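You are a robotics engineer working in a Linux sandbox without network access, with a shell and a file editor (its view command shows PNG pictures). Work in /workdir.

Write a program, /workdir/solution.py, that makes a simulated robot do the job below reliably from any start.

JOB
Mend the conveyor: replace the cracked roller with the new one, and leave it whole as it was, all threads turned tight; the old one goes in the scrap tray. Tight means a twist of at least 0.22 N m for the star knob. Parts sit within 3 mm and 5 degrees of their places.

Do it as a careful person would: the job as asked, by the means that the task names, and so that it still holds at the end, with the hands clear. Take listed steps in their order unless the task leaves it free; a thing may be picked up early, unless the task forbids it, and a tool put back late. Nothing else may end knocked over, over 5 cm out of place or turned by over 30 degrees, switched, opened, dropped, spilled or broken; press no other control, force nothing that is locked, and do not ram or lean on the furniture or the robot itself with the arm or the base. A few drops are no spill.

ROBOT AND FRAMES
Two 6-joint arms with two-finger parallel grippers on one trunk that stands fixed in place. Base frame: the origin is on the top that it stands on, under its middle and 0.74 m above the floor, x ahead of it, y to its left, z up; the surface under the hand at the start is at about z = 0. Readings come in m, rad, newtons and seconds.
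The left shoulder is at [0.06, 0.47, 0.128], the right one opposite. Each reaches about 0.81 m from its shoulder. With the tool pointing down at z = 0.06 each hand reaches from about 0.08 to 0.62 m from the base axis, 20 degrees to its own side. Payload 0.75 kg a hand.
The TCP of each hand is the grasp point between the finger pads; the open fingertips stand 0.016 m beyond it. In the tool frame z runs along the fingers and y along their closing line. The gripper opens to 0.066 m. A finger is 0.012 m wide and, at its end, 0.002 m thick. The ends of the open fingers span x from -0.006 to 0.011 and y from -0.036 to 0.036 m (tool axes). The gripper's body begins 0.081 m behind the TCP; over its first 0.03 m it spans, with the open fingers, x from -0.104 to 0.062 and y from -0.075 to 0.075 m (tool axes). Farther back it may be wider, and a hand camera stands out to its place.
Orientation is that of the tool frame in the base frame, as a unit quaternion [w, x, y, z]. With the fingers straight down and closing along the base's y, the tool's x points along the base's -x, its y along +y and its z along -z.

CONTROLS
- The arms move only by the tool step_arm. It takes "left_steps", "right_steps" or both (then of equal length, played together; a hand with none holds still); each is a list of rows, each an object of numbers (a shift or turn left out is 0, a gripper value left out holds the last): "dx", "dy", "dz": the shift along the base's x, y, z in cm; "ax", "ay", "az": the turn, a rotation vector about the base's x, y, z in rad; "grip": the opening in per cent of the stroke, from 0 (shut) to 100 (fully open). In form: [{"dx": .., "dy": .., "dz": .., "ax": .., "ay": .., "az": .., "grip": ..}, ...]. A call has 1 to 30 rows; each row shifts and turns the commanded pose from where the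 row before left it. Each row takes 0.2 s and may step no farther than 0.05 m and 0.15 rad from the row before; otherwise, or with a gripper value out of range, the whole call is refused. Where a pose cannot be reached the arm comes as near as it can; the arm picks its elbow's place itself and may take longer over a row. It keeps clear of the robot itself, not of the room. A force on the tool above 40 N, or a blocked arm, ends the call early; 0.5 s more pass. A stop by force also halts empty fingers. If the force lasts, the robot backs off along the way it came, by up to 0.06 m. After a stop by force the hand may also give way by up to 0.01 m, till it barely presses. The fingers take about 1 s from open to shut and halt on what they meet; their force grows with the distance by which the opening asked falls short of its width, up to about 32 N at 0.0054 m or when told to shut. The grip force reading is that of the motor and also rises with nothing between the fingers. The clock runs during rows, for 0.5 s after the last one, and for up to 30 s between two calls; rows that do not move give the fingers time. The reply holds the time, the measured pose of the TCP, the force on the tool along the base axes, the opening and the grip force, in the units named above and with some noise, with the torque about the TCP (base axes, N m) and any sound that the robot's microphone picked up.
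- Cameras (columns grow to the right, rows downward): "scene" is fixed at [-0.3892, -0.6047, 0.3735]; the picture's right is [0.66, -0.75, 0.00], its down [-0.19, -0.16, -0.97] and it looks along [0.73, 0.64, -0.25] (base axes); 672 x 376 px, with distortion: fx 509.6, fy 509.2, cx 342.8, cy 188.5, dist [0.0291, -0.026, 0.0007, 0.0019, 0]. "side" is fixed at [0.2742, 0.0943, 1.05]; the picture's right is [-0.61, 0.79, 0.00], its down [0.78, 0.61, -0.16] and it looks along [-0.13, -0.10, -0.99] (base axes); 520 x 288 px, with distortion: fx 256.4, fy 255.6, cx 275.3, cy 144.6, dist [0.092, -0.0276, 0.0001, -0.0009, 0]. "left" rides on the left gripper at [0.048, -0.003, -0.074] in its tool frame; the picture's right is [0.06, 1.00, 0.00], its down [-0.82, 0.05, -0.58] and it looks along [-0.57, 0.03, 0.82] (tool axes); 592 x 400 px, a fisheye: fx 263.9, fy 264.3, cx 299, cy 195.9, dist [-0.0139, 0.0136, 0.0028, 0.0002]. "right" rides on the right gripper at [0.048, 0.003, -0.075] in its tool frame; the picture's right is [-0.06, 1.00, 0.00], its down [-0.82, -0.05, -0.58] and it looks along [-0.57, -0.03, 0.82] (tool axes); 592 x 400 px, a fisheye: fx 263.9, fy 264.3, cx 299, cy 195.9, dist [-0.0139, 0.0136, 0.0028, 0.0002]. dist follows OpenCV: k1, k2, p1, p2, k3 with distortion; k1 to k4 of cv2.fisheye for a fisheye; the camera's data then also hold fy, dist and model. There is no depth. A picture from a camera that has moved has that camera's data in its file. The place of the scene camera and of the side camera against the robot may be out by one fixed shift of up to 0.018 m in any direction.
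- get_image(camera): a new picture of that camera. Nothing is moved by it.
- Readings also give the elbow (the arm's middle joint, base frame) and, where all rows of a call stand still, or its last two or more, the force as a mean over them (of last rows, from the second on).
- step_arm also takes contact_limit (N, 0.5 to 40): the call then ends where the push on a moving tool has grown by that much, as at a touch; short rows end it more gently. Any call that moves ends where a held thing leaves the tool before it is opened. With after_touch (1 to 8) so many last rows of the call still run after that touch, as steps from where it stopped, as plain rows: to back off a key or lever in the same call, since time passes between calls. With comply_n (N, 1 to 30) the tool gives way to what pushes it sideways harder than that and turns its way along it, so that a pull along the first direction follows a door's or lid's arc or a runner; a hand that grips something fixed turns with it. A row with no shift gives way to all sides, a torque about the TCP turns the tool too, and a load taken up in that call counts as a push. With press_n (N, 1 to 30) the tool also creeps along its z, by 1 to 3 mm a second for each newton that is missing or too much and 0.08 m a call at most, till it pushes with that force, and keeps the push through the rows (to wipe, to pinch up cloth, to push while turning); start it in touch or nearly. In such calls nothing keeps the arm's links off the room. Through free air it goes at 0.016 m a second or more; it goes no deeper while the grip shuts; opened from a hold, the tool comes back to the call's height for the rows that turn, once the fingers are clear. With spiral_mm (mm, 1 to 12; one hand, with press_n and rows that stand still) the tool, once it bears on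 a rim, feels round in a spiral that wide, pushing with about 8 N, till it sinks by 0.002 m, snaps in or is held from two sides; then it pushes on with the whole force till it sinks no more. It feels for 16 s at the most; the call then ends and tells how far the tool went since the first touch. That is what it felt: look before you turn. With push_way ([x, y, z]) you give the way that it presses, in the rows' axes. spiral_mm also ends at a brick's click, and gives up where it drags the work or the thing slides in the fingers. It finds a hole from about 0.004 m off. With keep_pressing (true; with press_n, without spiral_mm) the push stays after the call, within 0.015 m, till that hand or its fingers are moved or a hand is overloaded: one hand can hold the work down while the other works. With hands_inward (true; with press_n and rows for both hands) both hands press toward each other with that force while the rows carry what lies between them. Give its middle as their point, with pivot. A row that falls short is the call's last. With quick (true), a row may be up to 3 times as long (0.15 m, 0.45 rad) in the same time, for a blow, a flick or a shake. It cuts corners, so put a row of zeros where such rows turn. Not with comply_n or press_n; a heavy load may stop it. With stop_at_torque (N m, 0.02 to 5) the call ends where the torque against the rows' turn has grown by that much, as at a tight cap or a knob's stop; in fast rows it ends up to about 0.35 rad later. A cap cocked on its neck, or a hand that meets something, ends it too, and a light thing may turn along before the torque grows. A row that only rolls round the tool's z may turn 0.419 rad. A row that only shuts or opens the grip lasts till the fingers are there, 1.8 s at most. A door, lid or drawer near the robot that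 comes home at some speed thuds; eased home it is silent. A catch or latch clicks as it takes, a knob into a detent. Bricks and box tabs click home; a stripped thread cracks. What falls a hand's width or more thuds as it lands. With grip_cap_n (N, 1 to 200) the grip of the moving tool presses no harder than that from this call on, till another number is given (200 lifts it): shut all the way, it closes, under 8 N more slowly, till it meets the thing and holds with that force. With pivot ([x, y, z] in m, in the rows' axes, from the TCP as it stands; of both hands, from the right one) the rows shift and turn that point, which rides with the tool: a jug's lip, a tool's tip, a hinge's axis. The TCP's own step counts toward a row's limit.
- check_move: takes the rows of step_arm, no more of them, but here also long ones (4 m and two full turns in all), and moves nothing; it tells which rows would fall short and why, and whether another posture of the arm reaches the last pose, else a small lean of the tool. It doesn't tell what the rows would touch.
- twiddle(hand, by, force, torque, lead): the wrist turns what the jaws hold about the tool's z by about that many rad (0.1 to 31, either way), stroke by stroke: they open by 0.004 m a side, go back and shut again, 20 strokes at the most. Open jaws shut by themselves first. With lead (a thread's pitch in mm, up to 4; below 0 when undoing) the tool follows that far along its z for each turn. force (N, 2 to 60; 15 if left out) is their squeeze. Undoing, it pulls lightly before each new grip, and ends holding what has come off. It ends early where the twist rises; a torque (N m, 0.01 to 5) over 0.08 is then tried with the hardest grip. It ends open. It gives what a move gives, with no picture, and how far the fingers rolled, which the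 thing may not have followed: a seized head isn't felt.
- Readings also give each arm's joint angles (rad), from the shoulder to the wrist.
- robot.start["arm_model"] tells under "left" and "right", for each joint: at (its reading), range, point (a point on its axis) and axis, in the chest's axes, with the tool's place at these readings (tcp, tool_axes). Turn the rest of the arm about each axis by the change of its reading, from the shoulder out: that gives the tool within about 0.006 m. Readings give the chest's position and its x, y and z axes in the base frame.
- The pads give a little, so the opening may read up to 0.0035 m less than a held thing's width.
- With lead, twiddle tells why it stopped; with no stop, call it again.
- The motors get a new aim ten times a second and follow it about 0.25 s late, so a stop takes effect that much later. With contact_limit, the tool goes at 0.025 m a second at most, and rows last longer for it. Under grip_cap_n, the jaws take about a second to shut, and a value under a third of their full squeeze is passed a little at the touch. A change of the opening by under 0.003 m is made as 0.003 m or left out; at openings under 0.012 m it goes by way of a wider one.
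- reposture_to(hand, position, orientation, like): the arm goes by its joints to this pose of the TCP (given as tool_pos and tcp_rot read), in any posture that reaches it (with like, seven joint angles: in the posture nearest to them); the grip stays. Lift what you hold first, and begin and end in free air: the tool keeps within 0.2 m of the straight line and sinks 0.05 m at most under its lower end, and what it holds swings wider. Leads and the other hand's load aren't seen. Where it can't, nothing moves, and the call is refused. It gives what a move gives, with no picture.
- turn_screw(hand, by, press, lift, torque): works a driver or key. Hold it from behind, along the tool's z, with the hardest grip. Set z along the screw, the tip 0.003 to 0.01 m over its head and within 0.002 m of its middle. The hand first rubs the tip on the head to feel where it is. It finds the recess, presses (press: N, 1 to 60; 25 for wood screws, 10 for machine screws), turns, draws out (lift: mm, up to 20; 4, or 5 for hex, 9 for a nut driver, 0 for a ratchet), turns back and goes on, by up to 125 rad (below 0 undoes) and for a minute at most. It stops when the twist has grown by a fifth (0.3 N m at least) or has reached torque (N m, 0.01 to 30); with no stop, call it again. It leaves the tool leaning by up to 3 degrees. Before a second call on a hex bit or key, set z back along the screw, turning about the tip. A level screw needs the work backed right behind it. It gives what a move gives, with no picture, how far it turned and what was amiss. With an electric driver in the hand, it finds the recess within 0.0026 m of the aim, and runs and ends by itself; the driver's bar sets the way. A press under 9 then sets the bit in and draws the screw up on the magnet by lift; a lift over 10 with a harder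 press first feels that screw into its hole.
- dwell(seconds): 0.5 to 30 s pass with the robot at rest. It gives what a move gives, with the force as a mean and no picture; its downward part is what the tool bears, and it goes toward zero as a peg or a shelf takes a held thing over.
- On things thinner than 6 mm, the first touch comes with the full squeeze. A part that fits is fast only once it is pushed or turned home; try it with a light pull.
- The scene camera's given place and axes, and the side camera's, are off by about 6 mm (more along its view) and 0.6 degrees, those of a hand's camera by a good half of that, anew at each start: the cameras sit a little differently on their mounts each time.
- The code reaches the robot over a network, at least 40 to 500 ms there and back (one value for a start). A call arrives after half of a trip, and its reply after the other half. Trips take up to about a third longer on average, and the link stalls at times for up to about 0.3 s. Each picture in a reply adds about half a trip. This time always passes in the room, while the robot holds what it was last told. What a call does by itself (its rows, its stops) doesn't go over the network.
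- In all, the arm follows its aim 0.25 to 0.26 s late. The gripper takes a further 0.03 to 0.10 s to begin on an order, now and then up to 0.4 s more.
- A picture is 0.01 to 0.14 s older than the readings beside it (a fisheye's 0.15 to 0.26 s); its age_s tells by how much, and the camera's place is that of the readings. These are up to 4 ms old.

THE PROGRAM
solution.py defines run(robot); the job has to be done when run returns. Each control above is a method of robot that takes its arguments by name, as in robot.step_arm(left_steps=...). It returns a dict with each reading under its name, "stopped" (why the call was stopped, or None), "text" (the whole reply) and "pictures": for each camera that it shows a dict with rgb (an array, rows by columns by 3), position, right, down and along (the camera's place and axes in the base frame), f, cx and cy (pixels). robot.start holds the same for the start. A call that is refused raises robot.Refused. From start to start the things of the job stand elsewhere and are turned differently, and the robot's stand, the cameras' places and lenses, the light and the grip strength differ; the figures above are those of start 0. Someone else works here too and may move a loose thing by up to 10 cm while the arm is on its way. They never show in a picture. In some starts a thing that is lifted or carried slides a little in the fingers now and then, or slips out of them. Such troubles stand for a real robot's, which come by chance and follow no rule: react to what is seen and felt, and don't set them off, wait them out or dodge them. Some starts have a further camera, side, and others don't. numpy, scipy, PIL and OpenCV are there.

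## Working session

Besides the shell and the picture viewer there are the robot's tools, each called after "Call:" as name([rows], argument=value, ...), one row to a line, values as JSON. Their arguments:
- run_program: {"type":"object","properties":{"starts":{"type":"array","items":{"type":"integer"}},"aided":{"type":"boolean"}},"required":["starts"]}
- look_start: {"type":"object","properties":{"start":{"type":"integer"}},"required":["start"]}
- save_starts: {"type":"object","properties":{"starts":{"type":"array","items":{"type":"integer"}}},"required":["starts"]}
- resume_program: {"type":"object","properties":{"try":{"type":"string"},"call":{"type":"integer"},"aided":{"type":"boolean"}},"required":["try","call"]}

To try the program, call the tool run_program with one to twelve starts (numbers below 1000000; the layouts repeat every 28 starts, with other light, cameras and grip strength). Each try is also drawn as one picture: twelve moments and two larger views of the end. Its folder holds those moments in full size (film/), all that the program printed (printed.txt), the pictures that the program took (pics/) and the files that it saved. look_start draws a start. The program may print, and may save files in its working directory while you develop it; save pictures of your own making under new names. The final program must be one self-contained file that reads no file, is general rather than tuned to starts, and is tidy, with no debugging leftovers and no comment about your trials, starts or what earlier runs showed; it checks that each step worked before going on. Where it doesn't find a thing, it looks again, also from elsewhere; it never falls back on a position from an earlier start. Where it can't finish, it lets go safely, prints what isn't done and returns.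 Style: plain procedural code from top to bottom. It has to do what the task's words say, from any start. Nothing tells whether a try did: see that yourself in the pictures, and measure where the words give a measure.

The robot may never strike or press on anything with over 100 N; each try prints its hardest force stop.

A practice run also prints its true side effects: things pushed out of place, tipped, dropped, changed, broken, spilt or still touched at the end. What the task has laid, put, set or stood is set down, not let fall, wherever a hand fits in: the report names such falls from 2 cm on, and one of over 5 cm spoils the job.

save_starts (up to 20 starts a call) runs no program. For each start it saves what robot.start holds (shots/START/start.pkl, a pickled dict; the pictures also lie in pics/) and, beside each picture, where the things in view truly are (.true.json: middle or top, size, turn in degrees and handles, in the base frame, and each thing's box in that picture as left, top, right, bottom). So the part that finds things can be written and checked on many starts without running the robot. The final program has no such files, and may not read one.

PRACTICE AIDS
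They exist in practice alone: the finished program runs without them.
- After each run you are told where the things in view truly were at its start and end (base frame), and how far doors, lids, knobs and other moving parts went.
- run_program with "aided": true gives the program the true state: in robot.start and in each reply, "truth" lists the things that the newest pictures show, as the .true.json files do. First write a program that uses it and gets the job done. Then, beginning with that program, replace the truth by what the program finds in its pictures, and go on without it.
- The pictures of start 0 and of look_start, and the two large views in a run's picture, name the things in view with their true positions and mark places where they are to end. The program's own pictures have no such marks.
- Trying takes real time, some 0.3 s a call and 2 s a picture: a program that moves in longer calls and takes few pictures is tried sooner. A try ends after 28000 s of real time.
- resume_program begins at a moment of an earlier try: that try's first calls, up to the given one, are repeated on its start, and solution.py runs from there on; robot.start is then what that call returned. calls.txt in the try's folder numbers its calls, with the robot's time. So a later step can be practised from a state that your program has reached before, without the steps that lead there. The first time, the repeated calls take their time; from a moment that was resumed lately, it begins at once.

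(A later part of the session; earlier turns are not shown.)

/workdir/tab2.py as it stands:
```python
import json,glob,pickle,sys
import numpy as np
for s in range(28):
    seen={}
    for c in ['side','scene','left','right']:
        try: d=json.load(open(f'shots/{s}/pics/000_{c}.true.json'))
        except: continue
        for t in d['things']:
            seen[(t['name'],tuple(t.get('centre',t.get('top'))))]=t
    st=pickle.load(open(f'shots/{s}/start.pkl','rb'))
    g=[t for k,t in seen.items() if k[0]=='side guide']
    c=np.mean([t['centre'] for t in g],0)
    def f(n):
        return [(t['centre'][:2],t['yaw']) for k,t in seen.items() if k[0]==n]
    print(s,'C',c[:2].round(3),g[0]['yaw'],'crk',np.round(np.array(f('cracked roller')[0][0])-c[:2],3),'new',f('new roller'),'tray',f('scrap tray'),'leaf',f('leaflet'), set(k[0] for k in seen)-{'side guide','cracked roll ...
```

```bash
cd /workdir; sed -n 1,400p src/p4.py
```

```text
# ---------------------------------------------------------------- what is known of the things

TILTS = [(frame(R=turn([a, 0, 0]) @ turn([0, 0, flip])), .2 * abs(a))
         for a in np.radians([0, 7, -7, 14, -14, 21, -21, 28, -28]) for flip in (0, np.pi)]
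KNOB_GRIP = KNOB_HEIGHT + .004

# Of each kind: its solids and colour; the heights of its origin and of its face when it lies on the table;
# the yaws and twists to try when searching; the turns that leave it the same and the ways to hold it, each with a
# cost; its width in the jaws and the opening to take it; how it may shift in them; the height that clears its seat;
# the room to leave round it on the table.
KINDS = {
    'knob': dict(
        solids=KNOB, colour=DARK, rest=0., face=.036, yaws=[0.], twists=np.radians([0, 36, 18, 54]),
        turns=[(level([0, 0, 0], a), 0) for a in np.arange(5) * 2 * np.pi / 5],
        holds=[(down([0, 0, KNOB_GRIP], -1.03), 0)], width=.0305, opening=.046,
        shifts=[.003, .003, .003, .06, .06, .3], clear=.018, margin=.028),
    'guide': dict(
        solids=GUIDE, colour=BLUE, rest=0., face=.008, yaws=np.radians(range(0, 180, 5)), twists=[0, np.pi],
        turns=[(np.eye(4), 0)], holds=[(down([0, 0, .029], a) @ frame([-.012, 0, 0]), 0) for a in (0, np.pi)],
        width=.0034, opening=.022, shifts=[.004, .001, .002, .03, .05, .02], clear=.021, margin=.028),
    'roller': dict(
        solids=ROLLER, colour=WARM, rest=ROLLER_RADIUS, face=.02, yaws=np.radians(range(0, 180, 10)), twists=[0],
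        turns=TILTS, holds=[(down([x, 0, .008]), 4 * abs(x)) for x in (0, -.015, .015)], width=.031, opening=.041,
        shifts=[.005, .0015, .003, 1e-4, .06, .03], clear=.024, margin=.028),
    'tray': dict(solids=TRAY, colour=RED, rest=0., face=.02, yaws=np.radians(range(0, 180, 10)), twists=[0]),
    'cradle': dict(solids=CRADLE, colour=BROWN, rest=0., face=.008, yaws=np.radians(range(0, 180, 15)), twists=[0]),
}

ROBOT = [rod([0, 0, 0], [0, 0, .095], .042), rod([0, 0, .09], [-.15, 0, .56], .02),
         box([-.26, -.08, .52], [-.06, .08, .7])] \
    + [s for y in (-.47, .47) for s in (rod([.06, y, 0], [.06, y, .025], .11), rod([.06, y, 0], [.06, y, .2], .062),
                                        box([-.15, y - .06, 0], [0, y + .06, .06]))]
TABLE = [box([-2, -2, -1], [2, 2, 0])]


def add_thing(name, kind, seat=None, **changes):
    """state is 'seated' (in the conveyor), 'held', 'loose' or 'lost'; pose is where it was last seen."""
    thing = SimpleNamespace(**{'sought': KINDS[kind]['colour'], **KINDS[kind], **changes}, name=name, kind=kind,
                            seat=seat, pose=seat, place=None, state='lost' if seat is None else 'seated')
    job.things.append(thing)
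    return thing


def held_thing():
    return next((t for t in job.things if t.state == 'held'), None)


def solids_of(state, but=None):
    return [s for t in job.things if t.state == state and t is not but for s in moved(t.pose, t.solids)]


def obstacles(but=None):
    return ROBOT + moved(job.conveyor, FRAME) + solids_of('seated', but) + solids_of('loose', but)


def hand_points(gap):
    """Points on the outside of the hand, in the tool frame."""
    depths = np.linspace(-.017, .072, 13)
    marks = [-.017, .005, .028, .05, .072]
    fingers = [[np.interp(d, marks, xs), side * (gap / 2 + np.interp(d, marks, [.002, .012, .021, .025, .025])), -d]
               for d in depths for side in (-1, 1)
               for xs in ([-.004, -.01, -.018, -.028, -.02], [.01, .016, .024, .032, .025])]
    blocks = [([-.022, .025], np.linspace(-.078, .078, 7), [-.072, -.1]), ([.064], [-.012, .012], [-.07, -.09]),
              ([-.106, -.08, -.055], [-.028, 0, .028], [-.1, -.125, -.15]), ([-.035, .035], [-.035, .035], [-.15, -.2])]
    return np.vstack([fingers] + [np.stack(np.meshgrid(*b), -1).reshape(-1, 3) for b in blocks])


def surface_points(thing):
    return outline(moved(frame([0, 0, -1]), thing.solids), .015)[0] + [0, 0, 1]


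# ---------------------------------------------------------------- planning the hands' ways

def backed(T, distance):
    return T @ frame([0, 0, -distance])


def choose(arm, options, gap, thing):
    """The index of the best of (tool pose, cost): clear of things, within reach and with little turning."""
    poses = np.array([T for T, _ in options])
    P = np.einsum('nij,pj->npi', poses[:, :3, :3], hand_points(gap)) + poses[:, None, :3, 3]
    room = np.minimum(clearance(P, obstacles(thing)).min(1), 4 * P[..., 2].min(1))
    # The leaflet leans behind the conveyor, so the hand keeps out of that space as far as it can.
    x, y, z = put(inv(job.conveyor), P).T
    behind = np.clip(np.minimum(x - z / 2 - .13, .35 - abs(y + .05)).max(0), 0, None)
    costs = np.interp(room, [-.1, 0, .005, .02], [4, .05, .01, 0]) + 3 * behind + [
        cost + 12 * max(0, stretch(arm, raised(T, .03)) - .58) + .004 * length(apart(pose(arm), T)[3:])
        for T, cost in options]
    for i in np.argsort(costs):
        if abs(joints_for(arm, poses[i])[5]) < ROLL_RANGE - .2:
            note('choose', i, 'of', len(options), 'room', mm(room[i]), 'stretch', mm(stretch(arm, poses[i])), 'lean', deg(poses[i][:2, 2]))  # DEV
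            return i
    return np.argmin(costs)


def travel(arm, T):
    """Goes up, across and down to a pose, as low as keeps the hand and its load clear of everything."""
    sync(arm)
    thing, here = held_thing(), pose(arm)
    P = hand_points(arm.gap)
    if thing:
        P = np.vstack([P, put(thing.in_hand, surface_points(thing))])
    solids = TABLE + (ROBOT if job.conveyor is None else obstacles())
    ahead = max(here[0, 3], T[0, 3])
    best = None
    for height in np.arange(.06, .25, .015):
        A, B = (raised(F, max(0, height - F[2, 3])) for F in (here, T))
        detours = [[frame(np.r_[x, F[1:3, 3]], F[:3, :3])] for x in (ahead, max(ahead, .2)) for F in (A, B)]
        for via in [[]] + detours:
            way = [A] + via + [B]
            poses = [between(F, G, s) for F, G in zip(way, way[1:]) for s in np.linspace(0, 1, 12)]
            room = clearance(np.array([put(F, P) for F in poses]), solids).min()
            merit = min(room, .016) - .01 * height - .001 * len(via)
            if best is None or merit > best[0]:
                best = merit, way, room
            if room > .016:
                break
        if best[2] > .016:
            break
    note('travel', arm.name, 'room', mm(best[2]), [mm(F[:3, 3]) for F in best[1]])  # DEV
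    for F in best[1] + [T]:
        d = apart(pose(arm), within_reach(arm, F))
        if length(d[:3]) > .005 or length(d[3:]) > .03:
            stopped = move(arm, F, .025 if thing else .035)
            check_hold(arm)
            if stopped:
                raise Trouble(f'the {arm.name} hand was stopped on its way')


def park(arm):
    travel(arm, down([.25, .38 * arm.side, .24]))


def use(arm):
    """Only one hand is over the work at a time."""
    if job.active is not arm:
        park(job.active)
        job.active = arm


def nearer_arm(*poses):
    return min(job.arms.values(), key=lambda arm: max(length(T[:2, 3] - arm.shoulder[:2]) for T in poses))


# ---------------------------------------------------------------- looking

NARROW, WIDE = (12, 6, 3, 2), (30, 15, 7, 3, 2)
VIEWPOINTS = ((.17, .2), (.24, .08), (.12, .27))


def in_the_way(pic, but=None):
    """Everything known that may hide something in this picture."""
    load = held_thing()
    return obstacles(but) + (moved(pic['frame'] @ inv(job.active.mount) @ load.in_hand, load.solids) if load else [])


def fit_in_room(pic, T, solids, others, spread, **options):
    """fit, with poses in the base frame."""
    C = inv(pic['frame'])
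    T, count, share = fit(pic, C @ T, solids, moved(C, others), np.array(spread), **options)
    return pic['frame'] @ T, count, share


def take_error(arm, pic, seen_at):
    """Corrects the arm's readings so that the conveyor in this picture is where it belongs."""
    pic['frame'] = job.conveyor @ inv(seen_at) @ pic['frame']
    true = pic['frame'] @ inv(arm.mount)
    arm.shift, arm.tilt = true[:3, 3] - pic['read'][:3, 3], turn_of(true[:3, :3] @ pic['read'][:3, :3].T)
    pic['frame'] = corrected(arm, pic['read']) @ arm.mount


def locate_hand(arm, pic, but=None, least=30):
    """Fits the conveyor, but for one part, to correct the arm's readings. Tells whether enough of it was seen."""
    solids = FRAME + moved(inv(job.conveyor), solids_of('seated', but))
    others = [s for t in job.things if t.state == 'held' for s in moved(pose(arm) @ t.in_hand, t.solids)]
    others += solids_of('loose') + (moved(but.pose, but.solids) if but and but.state == 'seated' else [])
    for spread, reaches in (([.004] * 3 + [.015] * 3, NARROW), ([.01] * 3 + [.04] * 3, WIDE)):
        T, count, share = fit_in_room(pic, job.conveyor, solids, others, spread, reaches=reaches,
                                      pivot=inv(arm.mount)[:3, 3], shades=[BLUE, WARM])
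        if count >= least and share > .6:
            take_error(arm, pic, T)
            note('locate', arm.name, count, round(share, 2), mm(arm.shift), deg(arm.tilt), 'at', mm(put(inv(job.conveyor), pose(arm)[:3, 3])), 'roll', round(roll(arm), 1))  # DEV
            return True
        if least == 30: note('locate FAILED', count, round(share, 2))  # DEV
    return False


def located_picture(arm, but=None):
    """A picture in which the conveyor shows where the hand is; taken from higher up if need be."""
    for height in (0, .025, .025):
        if height:
            lift(arm, height)
        pic = picture(arm)
        if locate_hand(arm, pic, but):
            return pic
    raise Trouble('the conveyor is not seen where it should be')


def measure(pic, thing, T, shift=.006):
    """Fits a thing that lies near this pose. Gives its pose and how well it is seen, from 0 to 1."""
    middle = np.mean([F[:3, 3] for _, F, _, _ in thing.solids[:2]], 0)
    spread = [shift, shift, 1.7 * shift, .02, .02, .3 if thing.kind == 'knob' else .1]
    best = T, 0
    for reaches in (NARROW, WIDE):
        for twist in thing.twists:
            start = T @ turned([0, 0, twist], middle * (thing.kind == 'guide') * 2)
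            found, count, share = fit_in_room(pic, start, thing.solids, in_the_way(pic, thing), spread,
                                              pivot=put(inv(pic['frame']) @ start, middle), reaches=reaches)
            best = max(best, (found, share * ramp(count, 8, 24)), key=lambda pair: pair[1])
            if best[1] > .85:
                return best
    return best


def spot(pics, thing):
    """Searches these pictures for a thing on the table, nearest to where it was first. Tells whether it was found."""
    local = put(inv(job.conveyor), np.dstack([GRID, 0 * GRID[..., 0]]))
    cost = np.where((abs(local[..., 1]) < .62) & (abs(local[..., 0]) < .42), 0., 9.)
    if thing.pose is not None:
        cost += np.minimum(length(GRID - thing.pose[:2, 3]), .25)
    guesses = []
    for pic in pics:
        view = table_view(pic, thing.face, in_the_way(pic, thing))[0]
        scores, yaws = match(view, thing.solids, {thing.colour: thing.sought}, thing.yaws)
        for _ in range(4):
            cell = np.unravel_index((scores - cost).argmax(), scores.shape)
            if scores[cell] > .2:
                guesses.append((scores[cell] - cost[cell], pic, level(np.r_[GRID[cell], thing.rest], yaws[cell])))
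            scores[length(GRID - GRID[cell]) < .04] = 0
    for score, pic, T in sorted(guesses, key=lambda guess: -guess[0])[:10]:
        T, quality = measure(pic, thing, T, .008)
        note('spot', thing.name, round(score, 2), round(quality, 2), mm(T[:3, 3]), deg(heading(T)))  # DEV
        if quality > .55:
            thing.state, thing.pose = 'loose', level(np.r_[T[:2, 3], thing.rest], heading(T))
            return True
    return False


def look_round(arm, x, y):
    """Three pictures from high above that cover the table on the arm's side and in the middle."""
    use(arm)
    if not held_thing():
        jaws(arm, OPEN)
    pics = []
    for pitch in (.3, -.15, -.6):
        T = frame(R=turn([0, -pitch, 0])) @ down([0, 0, 0])
        T = frame(np.array([x, y * arm.side, .38]) - put(T, arm.mount[:3, 3])) @ T
        if pics:
            move(arm, T)
        else:
            travel(arm, T)
        pics.append(picture(arm))
    return pics


def search(arm, thing):
    """Looks for a thing: first all round where it was, then over the whole table."""
    if not held_thing():
        jaws(arm, OPEN)
    for yaw in (0, 2.1, -2.1) if thing.pose is not None else ():
        views = [(down(np.r_[thing.pose[:2, 3] + [x, y], .17], yaw), length([x, y]))
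                 for x in (-.05, 0, .05) for y in (-.05, 0, .05)]
        travel(arm, views[choose(arm, views, arm.gap, None)][0])
        if spot([picture(arm)], thing):
            return
    for x, y in VIEWPOINTS:
        for each in [arm] + [other for other in job.arms.values() if other is not arm and not held_thing()]:
            if spot(look_round(each, x, y), thing):
                return
    raise Trouble(f'the {thing.name} is not found')


def look_at(arm, thing):
    """Measures a loose thing anew and tells whether it lies where it was thought to; if not, finds it again."""
    pic, before = picture(arm), thing.pose
    located = locate_hand(arm, pic, least=100)
    T, quality = measure(pic, thing, before)
    note('look', thing.name, round(quality, 2), mm(apart(before, T)[:3]), deg(apart(before, T)[3:]), located)  # DEV
    if quality < .55:
        if not spot([pic], thing):
            search(arm, thing)
        return False
    thing.pose = level(T[:3, 3], heading(T))
    if not located:
        # Without the conveyor in sight, the table under the thing tells the hand's height.
        arm.shift = arm.shift + [0, 0, thing.rest - T[2, 3]]
        thing.pose[2, 3] = thing.rest
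    return length(T[:2, 3] - before[:2, 3]) < .015


def view_conveyor(arm):
    """Looks round until the conveyor is seen. Gives the pictures, the best of them and the conveyor's pose in it."""
    for x, y in VIEWPOINTS:
        pics, guesses, best = look_round(arm, x, y), [], (150, None, None)
        for pic in pics:
            scores, yaws = match(table_view(pic, .055)[0], WHOLE, {BLUE: BLUE, WARM: WARM},
                                 np.radians(range(-90, 90, 6)))
            cell = np.unravel_index(scores.argmax(), scores.shape)
            guesses.append((scores[cell], pic, level(np.r_[GRID[cell], 0], yaws[cell])))
        for score, pic, T in sorted(guesses, key=lambda guess: -guess[0])[:2]:
            T, count, share = fit_in_room(pic, T, WHOLE, [], [.015] * 3 + [.06] * 3, shades=[BLUE, WARM],
                                          reaches=(18, 9, 5, 3, 2))
            note('conveyor', arm.name, round(score, 2), count, round(share, 2), mm(T[:3, 3]), deg(turn_of(T[:3, :3])))  # DEV
            if score > .2 and share > .55 and count > best[0]:
                best = count, pic, T
        if best[1] is not None:
            return pics, best[1], best[2]
    raise Trouble('the conveyor is not found')


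def cracked_slot(pics):
    """The slot whose roller is brown rather than yellow, or None if that is not plain."""
    hues = []
    for y in SLOTS:
        P = put(job.conveyor, [[x, y + side, .059] for x in np.linspace(-.03, .03, 15) for side in (-.005, 0, .005)])
        rgb = []
        for pic in pics:
            uv = project(pic, put(inv(pic['frame']), P))
            rgb.append(sample(pic['image'], uv)[in_sight(pic, uv)])
        r, g, b = np.vstack(rgb).T
        warm = r > 1.2 * b + 5
        hues.append(np.median((r - g)[warm] / (r - b)[warm]) if warm.sum() > 15 else np.nan)
    if np.isnan(hues).any() or np.diff(np.sort(hues))[-1] < .06:
        return None
    return SLOTS[np.argmax(hues)]


def coloured_cells(pic, hidden_by=()):
    """The cells of the table in which something coloured is seen, and all that are seen."""
    view, seen = table_view(pic, .008, hidden_by)
    return cv2.blur(view[..., [BLUE, WARM, RED]].max(-1), (3, 3)) > .15, seen


def survey():
    """Finds the conveyor, its cracked roller and the bare parts of the table. Gives the slot and the pictures."""
    views = [view_conveyor(arm) for arm in job.arms.values()]
    # The hands' places are read better than their tilts, so the conveyor is placed by where it sees them.
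    read = np.array([pic['read'][:3, 3] for _, pic, _ in views])
    local = np.array([put(inv(T), pic['read'][:3, 3]) for _, pic, T in views])
    yaw = np.arctan2(*(read[0] - read[1])[1::-1]) - np.arctan2(*(local[0] - local[1])[1::-1])
    job.conveyor = level((read - put(level([0, 0, 0], yaw), local)).mean(0) * [1, 1, 0], yaw)
    pics = []
    for arm, (more, best, T) in zip(job.arms.values(), views):
        take_error(arm, best, T)
        note('error', arm.name, mm(arm.shift), deg(arm.tilt), mm(job.conveyor[:3, 3]), deg(heading(job.conveyor)))  # DEV
        pics += [dict(pic, frame=corrected(arm, pic['read']) @ arm.mount) for pic in more]
    job.bare = np.any([seen & ~coloured for coloured, seen in map(coloured_cells, pics)], 0)
    for x, y in VIEWPOINTS[1:]:
        if cracked_slot(pics) is None:
            pics += look_round(job.active, x, y)
    if cracked_slot(pics) is None:
        raise Trouble('no roller is seen to be cracked')
    return cracked_slot(pics), pics


# ---------------------------------------------------------------- taking and laying

def holds(arm, thing):
    return max(.0015, thing.width - .006) < arm.gap < thing.width + .006


def check_hold(arm):
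    thing = held_thing()
    if thing and not holds(arm, thing):
        thing.state, thing.pose = 'lost', pose(arm) @ thing.in_hand
        raise Trouble(f'the {thing.name} has left the fingers')


def measure_held(arm, pic, thing):
    """Sees how the thing lies in the fingers."""
    T, best = inv(arm.mount) @ thing.in_hand, (None, 0, 0)
    middle = put(inv(arm.mount), [.003, 0, .01])
    for twist in thing.twists if thing.kind == 'knob' else [0]:
        for reaches in ((8, 4, 2, 2), (24, 12, 6, 3, 2)):
            found = fit(pic, T @ level([0, 0, 0], twist), thing.solids, moved(inv(pic['frame']), obstacles(thing)),
                        np.array(thing.shifts) * (reaches[0] / 8) ** .5, middle, reaches)
            best = max(best, found, key=lambda f: f[1])
            if found[2] > .8:
                break
    note('held', thing.name, best[1], round(best[2], 2), mm(apart(thing.in_hand, arm.mount @ (T if best[0] is None else best[0]))[:3]), deg(apart(thing.in_hand, arm.mount @ (T if best[0] is None else best[0]))[3:]), 'is', mm((arm.mount @ (T if best[0] is None else best[0]))[:3, 3]))  # DEV
    if best[1] >= 15 and best[2] > .35:
        thing.in_hand = arm.mount @ best[0]


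def plan_hold(arm, thing):
    """Chooses how to hold the thing where it lies; gives the tool's pose."""
    ways = [(S, H, a + b) for S, a in thing.turns for H, b in thing.holds]
    S, H, _ = ways[choose(arm, [(thing.pose @ S @ H, cost) for S, H, cost in ways], thing.opening, thing)]
    thing.in_hand = inv(H)
    return thing.pose @ S @ H


def reach_over(arm, thing):
    """Brings the hand, opened for the thing, just over it and sees exactly where it is now."""
    for _ in range(6):
        use(arm)
        if thing.state == 'lost':
            search(arm, thing)
        elif thing.state == 'seated':
```

```bash
cd /workdir; sed -n 401,780p src/p4.py
```

```text
            jaws(arm, thing.opening)
            travel(arm, backed(plan_hold(arm, thing), .045))
            located_picture(arm)
            return
        else:
            jaws(arm, OPEN)
            travel(arm, backed(plan_hold(arm, thing), .085))
            if look_at(arm, thing):
                jaws(arm, thing.opening)
                travel(arm, backed(plan_hold(arm, thing), .045))
                if look_at(arm, thing):
                    return
    raise Trouble(f'the {thing.name} is not seen clearly')


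def close_round(arm, thing, T):
    """Brings the open fingers down round the thing, to this pose, and grips it."""
    if length(apart(pose(arm), T)[:3]) > .015:
        settle(arm, backed(T, .027), .0015, 3)
        move(arm, T, .008, free=.003, contact_limit=25)
    settle(arm, T, .0013, 3, free=.006)
    if length(apart(pose(arm), T)[:3]) > .005:
        raise Trouble(f'the fingers do not get round the {thing.name}')
    off = inv(pose(arm)) @ T
    jaws(arm, max(0, thing.width - .01))
    if not holds(arm, thing):
        raise Trouble(f'the {thing.name} is not in the fingers')
    return off


def lift(arm, height):
    move(arm, raised(pose(arm), height), .008, free=.003)
    check_hold(arm)


def grasp(arm, thing):
    """Takes a thing from its seat or from wherever it lies."""
    reach_over(arm, thing)
    T = plan_hold(arm, thing)
    thing.in_hand = close_round(arm, thing, T) @ thing.in_hand
    note('grasped', thing.name, mm(arm.gap), job.reply[arm.name + '_grasp_force'])  # DEV
    thing.state = 'held'
    lift(arm, thing.clear)


def lower(arm, T, beyond):
    """Steps down to a pose, and that far beyond it, until the load bears. Gives the height left above the pose."""
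    aim, unloaded = pose(arm)[2, 3] - T[2, 3], np.inf
    while True:
        aim -= .004
        stopped = move(arm, raised(T, aim), .005, free=.0022)
        check_hold(arm)
        left, unloaded = pose(arm)[2, 3] - T[2, 3], min(unloaded, arm.force[2])
        note('  lower', mm(aim), mm(apart(T, pose(arm))[:3]), arm.force)  # DEV
        if stopped or aim < -beyond or left - aim > .007 or (left - aim > .002 and arm.force[2] > unloaded + 6):
            return left


def let_go(arm, thing, state):
    thing.state, thing.pose = state, pose(arm) @ thing.in_hand
    play(arm, relax_rows(arm) + [grip_row(thing.opening)])
    move(arm, backed(pose(arm), .045), .012, free=.006)


def aim_load(arm, thing, target):
    """The pose to give the held thing at a target, among those that come to the same."""
    ways = [(target @ S @ inv(thing.in_hand), cost) for S, cost in thing.turns]
    return target @ thing.turns[choose(arm, ways, thing.opening, thing)][0]


def set_down(arm, thing, target):
    """Lowers the held thing from above the target until it rests, and lets go."""
    T = target @ inv(thing.in_hand)
    settle(arm, raised(T, .014), .003, 2, free=.006)
    left = lower(arm, T, .02)
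    note('laid', thing.name, mm(left))  # DEV
    let_go(arm, thing, 'loose')
    thing.pose = level(np.r_[thing.pose[:2, 3], target[2, 3]], heading(thing.pose))


def choose_place(arm, thing):
    """Reserves a bare place on the table for a part, near its seat and with room round it for the hand."""
    solids = obstacles(thing) + [s for t in job.things if t.place is not None and t is not thing
                                 for s in moved(t.place, t.solids)]
    floor = np.dstack([GRID, 0 * GRID[..., 0]])
    local, reach = put(inv(job.conveyor), floor), length(GRID - arm.shoulder[:2])
    free = job.bare & (local[..., 0] > -.37) & (local[..., 0] < .12) & (abs(local[..., 1]) < .55)
    free &= (clearance(floor + [0, 0, .003], solids) > .001) & (abs(local[..., :2]) > [.085, .125]).any(-1)
    free &= clearance(floor + [0, 0, ROLLER_RADIUS], solids) > .001
    free = cv2.distanceTransform(free.astype(np.uint8), cv2.DIST_L2, 5) * CELL
    cells = np.argwhere((free > .01) & (reach > .2) & (reach < .56))
    at = floor[tuple(cells.T)]
    above = np.min([clearance(at + [0, 0, z], solids) - r for z, r in ((.12, .04), (.17, .09), (.27, .09))], 0)
    cost = .03 * length(at - thing.seat[:3, 3]) + .2 * np.maximum(abs(reach[tuple(cells.T)] - .38) - .12, 0)
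    best = -1, 0, None
    for yaw in (0, np.pi / 6, -np.pi / 6, np.pi / 2) if thing.kind == 'guide' else (0,):
        start = level([0, 0, thing.rest], heading(thing.seat) + yaw)
        offsets = np.unique(np.round(put(start, surface_points(thing))[:, :2] / CELL).astype(int), axis=0)
        index = np.clip(cells[:, None] + offsets, 0, np.array(free.shape) - 1)
        room = np.minimum(free[index[..., 0], index[..., 1]].min(1), above)
        merit = np.minimum(room, thing.margin) - cost - .004 * abs(yaw)
        if len(merit) and merit.max() > best[0]:
            best = merit.max(), room[merit.argmax()], frame(at[merit.argmax()]) @ start
    if best[1] < .008:
        raise Trouble(f'there is no room to lay the {thing.name}')
    thing.place = best[2]
    note('place', thing.name, mm(thing.place[:2, 3]), deg(heading(thing.place)), 'room', mm(best[1]))  # DEV


def lay_aside(arm, thing):
    """Lays the held thing at its place on the table, or at another if something has come there."""
    for _ in range(4):
        if thing.place is None:
            choose_place(arm, thing)
        travel(arm, raised(aim_load(arm, thing, thing.place), .055) @ inv(thing.in_hand))
        pic = picture(arm)
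        measure_held(arm, pic, thing)
        taken = cv2.erode(coloured_cells(pic, in_the_way(pic))[0].astype(np.uint8), np.ones((5, 5))) > 0
        job.bare &= ~taken
        cells = np.c_[GRID[taken], np.full(taken.sum(), .01)]
        if not (clearance(cells, moved(thing.place, thing.solids)) < .022).any():
            return set_down(arm, thing, aim_load(arm, thing, thing.place))
        note('PLACE TAKEN', taken.sum())  # DEV
        thing.place = None
    raise Trouble(f'no bare place is found for the {thing.name}')


def bring_home(arm, thing, target):
    """Lowers the held thing onto or into its seat; where it stays too high, tries a little to the side."""
    travel(arm, raised(target, thing.clear + .02) @ inv(thing.in_hand))
    measure_held(arm, located_picture(arm), thing)
    for x, y in ((0, 0), (0, 0), (.0015, 0), (-.0015, 0), (0, .002), (0, -.002)):
        aside = frame(job.conveyor[:3, :3] @ [x, y, 0]) @ target
        settle(arm, raised(aside, thing.clear) @ inv(thing.in_hand), .002, 3)
        measure_held(arm, located_picture(arm), thing)
        T = aside @ inv(thing.in_hand)
        settle(arm, raised(T, thing.clear), .0007)
        left = lower(arm, T, .003)
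        note('home', thing.name, mm(left), mm(apart(target, pose(arm) @ thing.in_hand)[:3]))  # DEV
        if left < .0028:
            return
        lift(arm, thing.clear - left)
    raise Trouble(f'the {thing.name} does not go into its seat')


def sits_home(arm, thing):
    """Looks whether a part that was let go sits in its seat."""
    jaws(arm, OPEN)
    T, quality = measure(located_picture(arm, thing), thing, thing.seat, .003)
    off = apart(thing.seat, T)
    note('check', thing.name, round(quality, 2), mm(off[:3]), deg(off[3:]))  # DEV
    if quality < .5:
        return False
    home = length(off[:2]) < .003 and abs(off[2]) < .003
    thing.pose = thing.seat if home else T
    return home


# ---------------------------------------------------------------- the knobs

HALF_STROKE, THREAD_LENGTH = 2.8, .0062


def along_guide(arm, p):
    """Of the two tool poses here whose camera looks along the guide, the one wound back farther."""
    poses = [down(p, heading(job.conveyor) + a) for a in (-np.pi / 2, np.pi / 2)]
    rolls = [joints_for(arm, T)[5] * arm.roll_sense for T in poses]
    return poses[np.argmin([r if abs(r) < ROLL_RANGE - .2 else 9 for r in rolls])]


def reach_knob(arm, knob):
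    use(arm)
    jaws(arm, OPEN)
    travel(arm, along_guide(arm, put(knob.seat, [0, 0, KNOB_HEIGHT + .05])))


def regrip(arm, knob, angle):
    """Opens, rolls the wrist to this angle, centres the fingers on the knob's head and grips it."""
    if play(arm, relax_rows(arm) + [grip_row(knob.opening)] + relax_rows(arm, .003) + roll_rows(arm, angle)):
        raise Trouble(f'the fingers catch beside the {knob.name}')
    close_round(arm, knob, down(put(knob.pose, [0, 0, KNOB_GRIP]), heading(pose(arm)) + np.pi))


def turn_knob(arm, knob, to, step=.41, **options):
    """Rolls the wrist to this angle with the knob, and keeps count of its height on the thread."""
    before = roll(arm)
    stopped = play(arm, roll_rows(arm, to, step), **options)
    knob.rise = min(knob.rise - (roll(arm) - before) * THREAD_PITCH / (2 * np.pi), THREAD_LENGTH)
    knob.pose = raised(knob.seat, max(knob.rise, 0))
    note('turned', round(roll(arm) - before, 2), 'rise', mm(knob.rise), mm(put(inv(knob.seat), pose(arm)[:3, 3])), 'gap', mm(arm.gap), 'twist', round(arm.twist, 2), 'lag', mm((arm.aim - arm.q)[5] * arm.roll_sense), arm.force)  # DEV
    return stopped


def comes_off(arm, knob):
    """Pulls lightly at the gripped knob, and lifts it off if it is free."""
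    start = pose(arm)
    for pull in (.005, .011):
        move(arm, raised(start, pull), free=0)
        note('pull', mm(pull), mm(pose(arm)[2, 3] - start[2, 3]), arm.force)  # DEV
        if pose(arm)[2, 3] < start[2, 3] + pull / 2 or not holds(arm, knob):
            return False
    knob.state, knob.in_hand = 'held', inv(start) @ down(put(knob.pose, [0, 0, KNOB_GRIP]), heading(start) + np.pi) \
        @ inv(knob.holds[0][0])
    lift(arm, knob.clear - .008)
    return True


def unscrew(arm, knob):
    reach_knob(arm, knob)
    located_picture(arm)
    for _ in range(14):
        regrip(arm, knob, HALF_STROKE)
        turn_knob(arm, knob, -HALF_STROKE)
        if knob.rise > THREAD_LENGTH - .001 and comes_off(arm, knob):
            return
    raise Trouble(f'the {knob.name} does not come off')


def start_thread(arm, knob):
    """Sets the held knob on its stud and turns it until a light pull shows that the thread has taken."""
    start = raised(knob.seat, THREAD_LENGTH)
    for _ in range(4):
        T = along_guide(arm, put(start, [0, 0, KNOB_GRIP]))
        bring_home(arm, knob, level(start[:3, 3], heading(T @ knob.in_hand)))
        knob.state, knob.rise = 'seated', THREAD_LENGTH
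        turn_knob(arm, knob, HALF_STROKE, .2, stop_at_torque=.2)
        if not comes_off(arm, knob):
            return
    raise Trouble(f'the thread of the {knob.name} does not take')


def tighten(arm, knob):
    """Turns on in small steps. Tells whether the knob bore the full twist twice running."""
    firm = 0
    for n in range(20):
        turn_knob(arm, knob, arm.aim[5] * arm.roll_sense + (.015 if firm else .05))
        firm = firm + 1 if arm.twist > KNOB_TWIST else 0
        if firm == 2 or (n > 5 and arm.twist < .1):
            break
    return firm == 2


def screw_down(arm, knob):
    """Runs the knob down its thread, slowly near the end, and tightens it."""
    for _ in range(14):
        regrip(arm, knob, -HALF_STROKE)
        if turn_knob(arm, knob, HALF_STROKE, .41 if knob.rise > .002 else .15, stop_at_torque=.15):
            if roll(arm) > HALF_STROKE - .6:
                regrip(arm, knob, 0.)
            if tighten(arm, knob):
                play(arm, relax_rows(arm) + [grip_row(knob.opening)])
                return lift(arm, .045)
    raise Trouble(f'the {knob.name} does not get tight')


# ---------------------------------------------------------------- the steps of the job

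def take_off(thing):
    arm = job.fitter
    if thing.state == 'seated' and thing.kind == 'knob':
        unscrew(arm, thing)
    elif thing.state != 'loose':
        grasp(arm, thing)
    if thing.state == 'held':
        lay_aside(arm, thing)


def scrap(roller):
    arm, tray = nearer_arm(job.tray.pose), job.tray
    grasp(arm, roller)
    for _ in range(5):
        # The tray is first seen from aside, where the roller does not hide it.
        away = unit(job.conveyor[:2, 3] - tray.pose[:2, 3])
        views = [(down(np.r_[tray.pose[:2, 3] + .15 * away, .16], np.arctan2(away[1], away[0]) + a), 0)
                 for a in (-1., 1.)]
        travel(arm, views[choose(arm, views, arm.gap, roller)][0])
        if not look_at(arm, tray):
            continue
        inside = raised(tray.pose, TRAY_FLOOR + ROLLER_RADIUS)
        travel(arm, raised(aim_load(arm, roller, inside), .065) @ inv(roller.in_hand))
        measure_held(arm, picture(arm), roller)
        if look_at(arm, tray):
            return set_down(arm, roller, aim_load(arm, roller, raised(tray.pose, TRAY_FLOOR + ROLLER_RADIUS)))
    raise Trouble(f'the {tray.name} is not seen clearly')


def put_in(thing):
    arm = job.fitter if thing.kind == 'guide' else nearer_arm(thing.pose, thing.seat)
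    grasp(arm, thing)
    bring_home(arm, thing, aim_load(arm, thing, thing.seat))
    let_go(arm, thing, 'seated')
    if not sits_home(arm, thing):
        raise Trouble(f'the {thing.name} does not sit right')


def put_on(knob):
    arm = job.fitter
    if knob.state == 'seated':
        reach_knob(arm, knob)
        located_picture(arm, knob)
    else:
        grasp(arm, knob)
        start_thread(arm, knob)
    screw_down(arm, knob)
    reach_knob(arm, knob)
    if not sits_home(arm, knob) and knob.rise > .0015:
        take_off(knob)
        raise Trouble(f'the {knob.name} was tight before it was down')


def free_hand(arm):
    """Lays down what the hand holds, or else opens it and draws it back."""
    thing = held_thing()
    if thing and holds(arm, thing):
        lift(arm, .03)
        return lay_aside(arm, thing)
    if thing:
        thing.state, thing.pose = 'lost', pose(arm) @ thing.in_hand
    play(arm, relax_rows(arm) + [grip_row(min(OPEN, arm.gap + .012))])
    move(arm, backed(pose(arm), .05), .012, free=.006)


def persist(step, thing):
    """Does a step, and begins it anew after a trouble."""
    for attempt in range(6):
        try:
            note('=====', step.__name__, thing.name)  # DEV
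            if attempt:
                free_hand(job.active)
            return step(thing)
        except Trouble as trouble:
            note('TROUBLE', trouble)  # DEV
            if attempt == 5:
                raise


def plan_job():
    """Finds all the things and gives the steps of the job."""
    slot, pics = survey()
    ends = (('near', -1), ('far', 1))
    knobs = [add_thing(f'{end} knob', 'knob', job.conveyor @ knob_seat(side), rise=0.) for end, side in ends]
    guides = [add_thing(f'{end} guide', 'guide', job.conveyor @ guide_seat(side)) for end, side in ends]
    for y in set(SLOTS) - {slot}:
        add_thing('roller', 'roller', job.conveyor @ roller_seat(y))
    # The cracked roller only goes in the tray, so it may also be held aslant.
    old = add_thing('cracked roller', 'roller', job.conveyor @ roller_seat(slot), sought=BROWN, holds=[
        (frame([x, 0, 0], turn([0, b, 0])) @ down([0, 0, .008]), 2 * abs(x) + .1 * abs(b))
        for x in (0, -.02, .02) for b in np.radians([0, 12, -12, 24, -24, 34, -34])])
    new, job.tray = add_thing('new roller', 'roller', sought=YELLOW), add_thing('scrap tray', 'tray')
    new.seat = old.seat
    spot(pics, add_thing('cradle', 'cradle'))
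    for thing in (new, job.tray):
        if not spot(pics, thing):
            search(job.active, thing)
    job.fitter = nearer_arm(*[knob.seat for knob in knobs])
    for thing in guides + knobs:
        choose_place(job.fitter, thing)
    return [(take_off, thing) for thing in knobs + guides] + [(scrap, old), (put_in, new)] \
        + [(put_in, guide) for guide in guides[::-1]] + [(put_on, knob) for knob in knobs[::-1]]


def run(robot):
    set_up(robot)
    job.conveyor, job.things, job.active = None, [], job.arms['right']
    steps = None
    try:
        steps = plan_job()
        while steps:
            persist(*steps[0])
            steps.pop(0)
        print('The conveyor is mended.')
    except (Trouble, robot.Refused) as trouble:
        print(f'Given up: {trouble}. Not done:',
              ', '.join(f'{step.__name__} {thing.name}'.replace('_', ' ') for step, thing in steps or []) or 'all')
    try:
        if steps:
            free_hand(job.active)
        park(job.active)
    except (Trouble, robot.Refused) as trouble:
        print(f'The hand could not be cleared: {trouble}.')
```

```bash
cd /workdir; ls runs | tail -8; cat off.py; cat t14.py; cat tr.py; cat sh.py; python3 tab2.py
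```

```text
017_start7
018_start0
018_start13
018_start9
019_start28
019_start35
019_start40
019_start41
"""offline access to the pictures that a run kept"""
import pickle,dev,numpy as np
from PIL import Image
for _f in ('p1','p2','p3','p4'): exec(open(f'/workdir/src/{_f}.py').read())
def mm(v): return np.round(np.array(v)*1000,1).tolist()
def deg(v): return np.round(np.degrees(v),1).tolist()
def rec(run): return pickle.load(open(f'/workdir/runs/{run}/rec.pkl','rb'))
def kpic(d,k):
    K=d['kept'][k];r=d['calls'][K['call']-1][2]
    pic=prepare(dict(r['pictures'][K['hand']],rgb=np.array(Image.open(K['file']).convert('RGB'))),K['mount'],K['gap'])
    pic['frame']=K['frame'];pic['read']=K['read'];pic['K']=K;pic['truth']=r.get('truth');return pic
def draw(pic,s=1):
    im=pic['rgb'].copy();m=pic['sight']==0;im[m]=im[m]//2+np.array([0,40,0],np.uint8)
    im=cv2.resize(im,None,fx=s,fy=s,interpolation=cv2.INTER_CUBIC)
    D=pic.get('debug')
    if D:
        for a,g in zip(D['uv'],D['met']): cv2.circle(im,tuple(np.round((a+.5)*s-.5).astype(int)),1,(0,255,0) if g else (255,0,0),-1)
    return im
def at_call(d,c): return kpic(d,[i for i,K in enumerate(d['kept']) if K['call']==c][0])
exec(open('off.py').read())
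def note(*a): pass
import re
ims=[]
def show(run,call,held):
    d=rec(run);pic=at_call(d,call);K=pic['K']
    if held:
        T0=inv(K['mount'])@inv(KINDS['knob']['holds'][0][0]);sp=np.array([.003,.001,.003,.01,.01,.3])
    else:
        t=min([x for x in pic['truth'] if x['name']=='star knob'],key=lambda x:length(x['centre']-K['read'][:3,3]))
        T0=inv(pic['frame'])@level(np.r_[t['centre'][:2],t['centre'][2]-.021],np.radians(t['yaw']));sp=np.array([.005,.005,.005,.01,.01,.3]);print(t)
    best=max([fit(pic,T0@level([0,0,0],a),KNOB,[],sp,None,(16,8,4,2,2)) for a in np.radians([0,18,36,54])],key=lambda f:f[1])
    T,c,s=fit(pic,best[0],KNOB,[],sp,None,(2,2))
    print(run,call,c,s,mm((K['mount']@T)[:3,3]))
    uv=project(pic,put(T,[0,0,.03]));S=5
    pic['rgb']=dev.gam(pic['rgb'],.55);pic['sight']=pic['sight']*0+255
    im=draw(pic,S);x,y=np.round(uv*S).astype(int);ims.append(im[max(y-260,0):y+220,x-240:x+240])
show('019_start35',361,1);show('019_start35',383,1);show('019_start41',348 if 0 else [K['call'] for K in rec('019_start41')['kept'] if K['call']<350][-1],1)
show('019_start28',395,1);show('019_start28',450,0);show('019_start28',384,0)
dev.save('v/m.png',dev.grid(ims,3))
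import pickle,sys,numpy as np
d=pickle.load(open(f'runs/{sys.argv[1]}/rec.pkl','rb'));last=None
for k in range(int(sys.argv[3]),int(sys.argv[4])+1):
    n,kw,r,f=d['calls'][k-1]
    if isinstance(r,str): continue
    t=[(x.get('centre'),x['yaw'],x.get('tilt')) for x in r.get('truth',[]) if x['name']==sys.argv[2]]
    if t and t!=last: print(k,n[:4],t);last=t
import pickle,sys,numpy as np
d=pickle.load(open(f'runs/{sys.argv[1]}/rec.pkl','rb'));h=sys.argv[2]
for k in range(int(sys.argv[3]),int(sys.argv[4])+1):
    n,kw,r,f=d['calls'][k-1]
    if isinstance(r,str): print(k,n,r);continue
    if 'time' not in r: print(k,n,[v.split('/')[-1] for v in f.values()]);continue
    rows=kw.get(h+'_steps',[])
    S=[round(sum(x.get(a,0) for x in rows),2) for a in('dx','dy','dz','ax','ay','az')]
    print(k,n[:4],len(rows),S,round(r['time'],1),r[h+'_tool_pos'],np.round(np.array(r[h+'_joint angles'])[[0,1,3,4,5,6]],2).tolist(),r[h+'_contact_force'],r[h+'_ft_torque'],r[h+'_finger_gap'],'STOP' if r['stopped'] else '',[v.split('/')[-1] for v in f.values()] or '')
0 C [ 0.23 -0.02] -90.0 crk [ 0.   -0.03] new [([0.205, -0.339], -60.0)] tray [([0.36, 0.293], -60.0)] leaf [([0.523, -0.06], -90.0)] set() True
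1 C [ 0.28 -0.12] -90.0 crk [ 0.   -0.03] new [([0.416, -0.327], -156.0)] tray [([0.237, 0.168], -59.0)] leaf [([0.601, -0.091], -90.0)] set() True
2 C [ 0.23 -0.12] -90.0 crk [ 0.   -0.03] new [([0.373, -0.086], -171.0)] tray [([0.228, 0.159], -67.0)] leaf [([0.535, -0.214], -96.0)] set() True
3 C [ 0.18 -0.07] -90.0 crk [ 0.   -0.03] new [([0.041, -0.256], -71.0)] tray [([0.24, 0.195], -70.0)] leaf [([0.444, -0.15], -104.0)] set() True
4 C [ 0.18 -0.02] -90.0 crk [ 0.   -0.03] new [([0.055, -0.194], 137.0)] tray [([0.246, 0.254], -97.0)] leaf [([0.467, -0.084], -93.0)] set() True
5 C [ 0.18 -0.12] -90.0 crk [ 0.   -0.03] new [([0.201, -0.29], -90.0)] tray [([0.242, 0.165], -100.0)] leaf [([0.43, -0.23], -91.0)] set() True
6 C [0.18 0.03] -90.0 crk [ 0.   -0.03] new [([0.242, -0.268], 58.0)] tray [([0.235, 0.351], -121.0)] leaf [([0.43, -0.06], -93.0)] set() True
7 C [0.18 0.08] -90.0 crk [ 0.   -0.03] new [([0.253, -0.111], 78.0)] tray [([0.267, 0.385], -113.0)] leaf [] set() True
8 C [0.28 0.08] -90.0 crk [ 0.   -0.03] new [([0.36, -0.102], -106.0)] tray [([0.25, 0.401], -97.0)] leaf [([0.548, 0.124], -91.0)] set() True
9 C [ 0.33 -0.07] -90.0 crk [ 0.   -0.03] new [([0.351, -0.376], -135.0)] tray [([0.28, 0.232], -86.0)] leaf [([0.607, -0.16], -84.0)] set() True
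10 C [ 0.28 -0.07] -90.0 crk [ 0.   -0.03] new [([0.43, -0.138], -180.0)] tray [([0.343, 0.256], -99.0)] leaf [([0.59, -0.107], -87.0)] set() True
11 C [ 0.18 -0.02] -90.0 crk [ 0.   -0.03] new [([0.302, -0.07], 179.0)] tray [([0.268, 0.211], -117.0)] leaf [([0.446, -0.151], -93.0)] set() True
12 C [ 0.33 -0.12] -90.0 crk [ 0.   -0.03] new [([0.483, -0.194], -3.0)] tray [([0.303, 0.165], -80.0)] leaf [([0.632, -0.198], -91.0)] set() True
13 C [ 0.28 -0.02] -90.0 crk [ 0.   -0.03] new [([0.299, -0.187], 75.0)] tray [([0.364, 0.227], -95.0)] leaf [([0.564, 0.004], -95.0)] set() True
14 C [0.23 0.03] -90.0 crk [ 0.   -0.03] new [([0.282, -0.156], 78.0)] tray [([0.399, 0.3], -60.0)] leaf [([0.504, -0.056], -93.0)] set() True
15 C [ 0.28 -0.02] -90.0 crk [ 0.   -0.03] new [([0.251, -0.319], 75.0)] tray [([0.31, 0.311], -56.0)] leaf [([0.547, -0.048], -91.0)] set() True
16 C [ 0.18 -0.07] -90.0 crk [ 0.   -0.03] new [([0.21, -0.415], -120.0)] tray [([0.168, 0.19], -91.0)] leaf [([0.452, -0.081], -88.0)] set() True
17 C [0.28 0.03] -90.0 crk [ 0.   -0.03] new [([0.374, -0.306], 46.0)] tray [([0.329, 0.35], -80.0)] leaf [([0.545, 0.044], -91.0)] set() True
18 C [ 0.28 -0.02] -90.0 crk [ 0.   -0.03] new [([0.106, -0.281], 122.0)] tray [([0.4, 0.228], -61.0)] leaf [([0.564, -0.163], -83.0)] set() True
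19 C [0.28 0.03] -90.0 crk [ 0.   -0.03] new [([0.142, 0.013], 6.0)] tray [([0.345, 0.356], -62.0)] leaf [([0.571, 0.052], -84.0)] set() True
20 C [0.18 0.03] -90.0 crk [ 0.   -0.03] new [([0.186, -0.28], -65.0)] tray [([0.343, 0.298], -62.0)] leaf [([0.444, -0.074], -75.0)] set() True
21 C [ 0.18 -0.12] -90.0 crk [ 0.   -0.03] new [([0.132, -0.273], -107.0)] tray [] leaf [([0.471, -0.157], -94.0)] set() True
22 C [0.23 0.03] -90.0 crk [ 0.   -0.03] new [([0.255, -0.327], 111.0)] tray [([0.259, 0.354], -65.0)] leaf [([0.476, -0.06], -93.0)] set() True
23 C [ 0.18 -0.02] -90.0 crk [ 0.   -0.03] new [([0.004, -0.199], 69.0)] tray [([0.137, 0.241], -59.0)] leaf [([0.45, -0.063], -90.0)] set() True
24 C [0.33 0.08] -90.0 crk [ 0.   -0.03] new [([0.164, -0.122], 92.0)] tray [([0.377, 0.334], -107.0)] leaf [([0.636, 0.076], -86.0)] set() True
25 C [ 0.33 -0.02] -90.0 crk [ 0.   -0.03] new [([0.119, -0.168], 13.0)] tray [([0.288, 0.217], -64.0)] leaf [([0.559, -0.132], -96.0)] set() True
26 C [0.33 0.08] -90.0 crk [ 0.   -0.03] new [([0.387, -0.23], 39.0)] tray [([0.388, 0.409], -120.0)] leaf [([0.566, -0.07], -88.0)] set() True
27 C [ 0.23 -0.12] -90.0 crk [ 0.   -0.03] new [([0.078, -0.142], -6.0)] tray [([0.417, 0.15], -101.0)] leaf [([0.471, -0.184], -94.0)] set() True
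```

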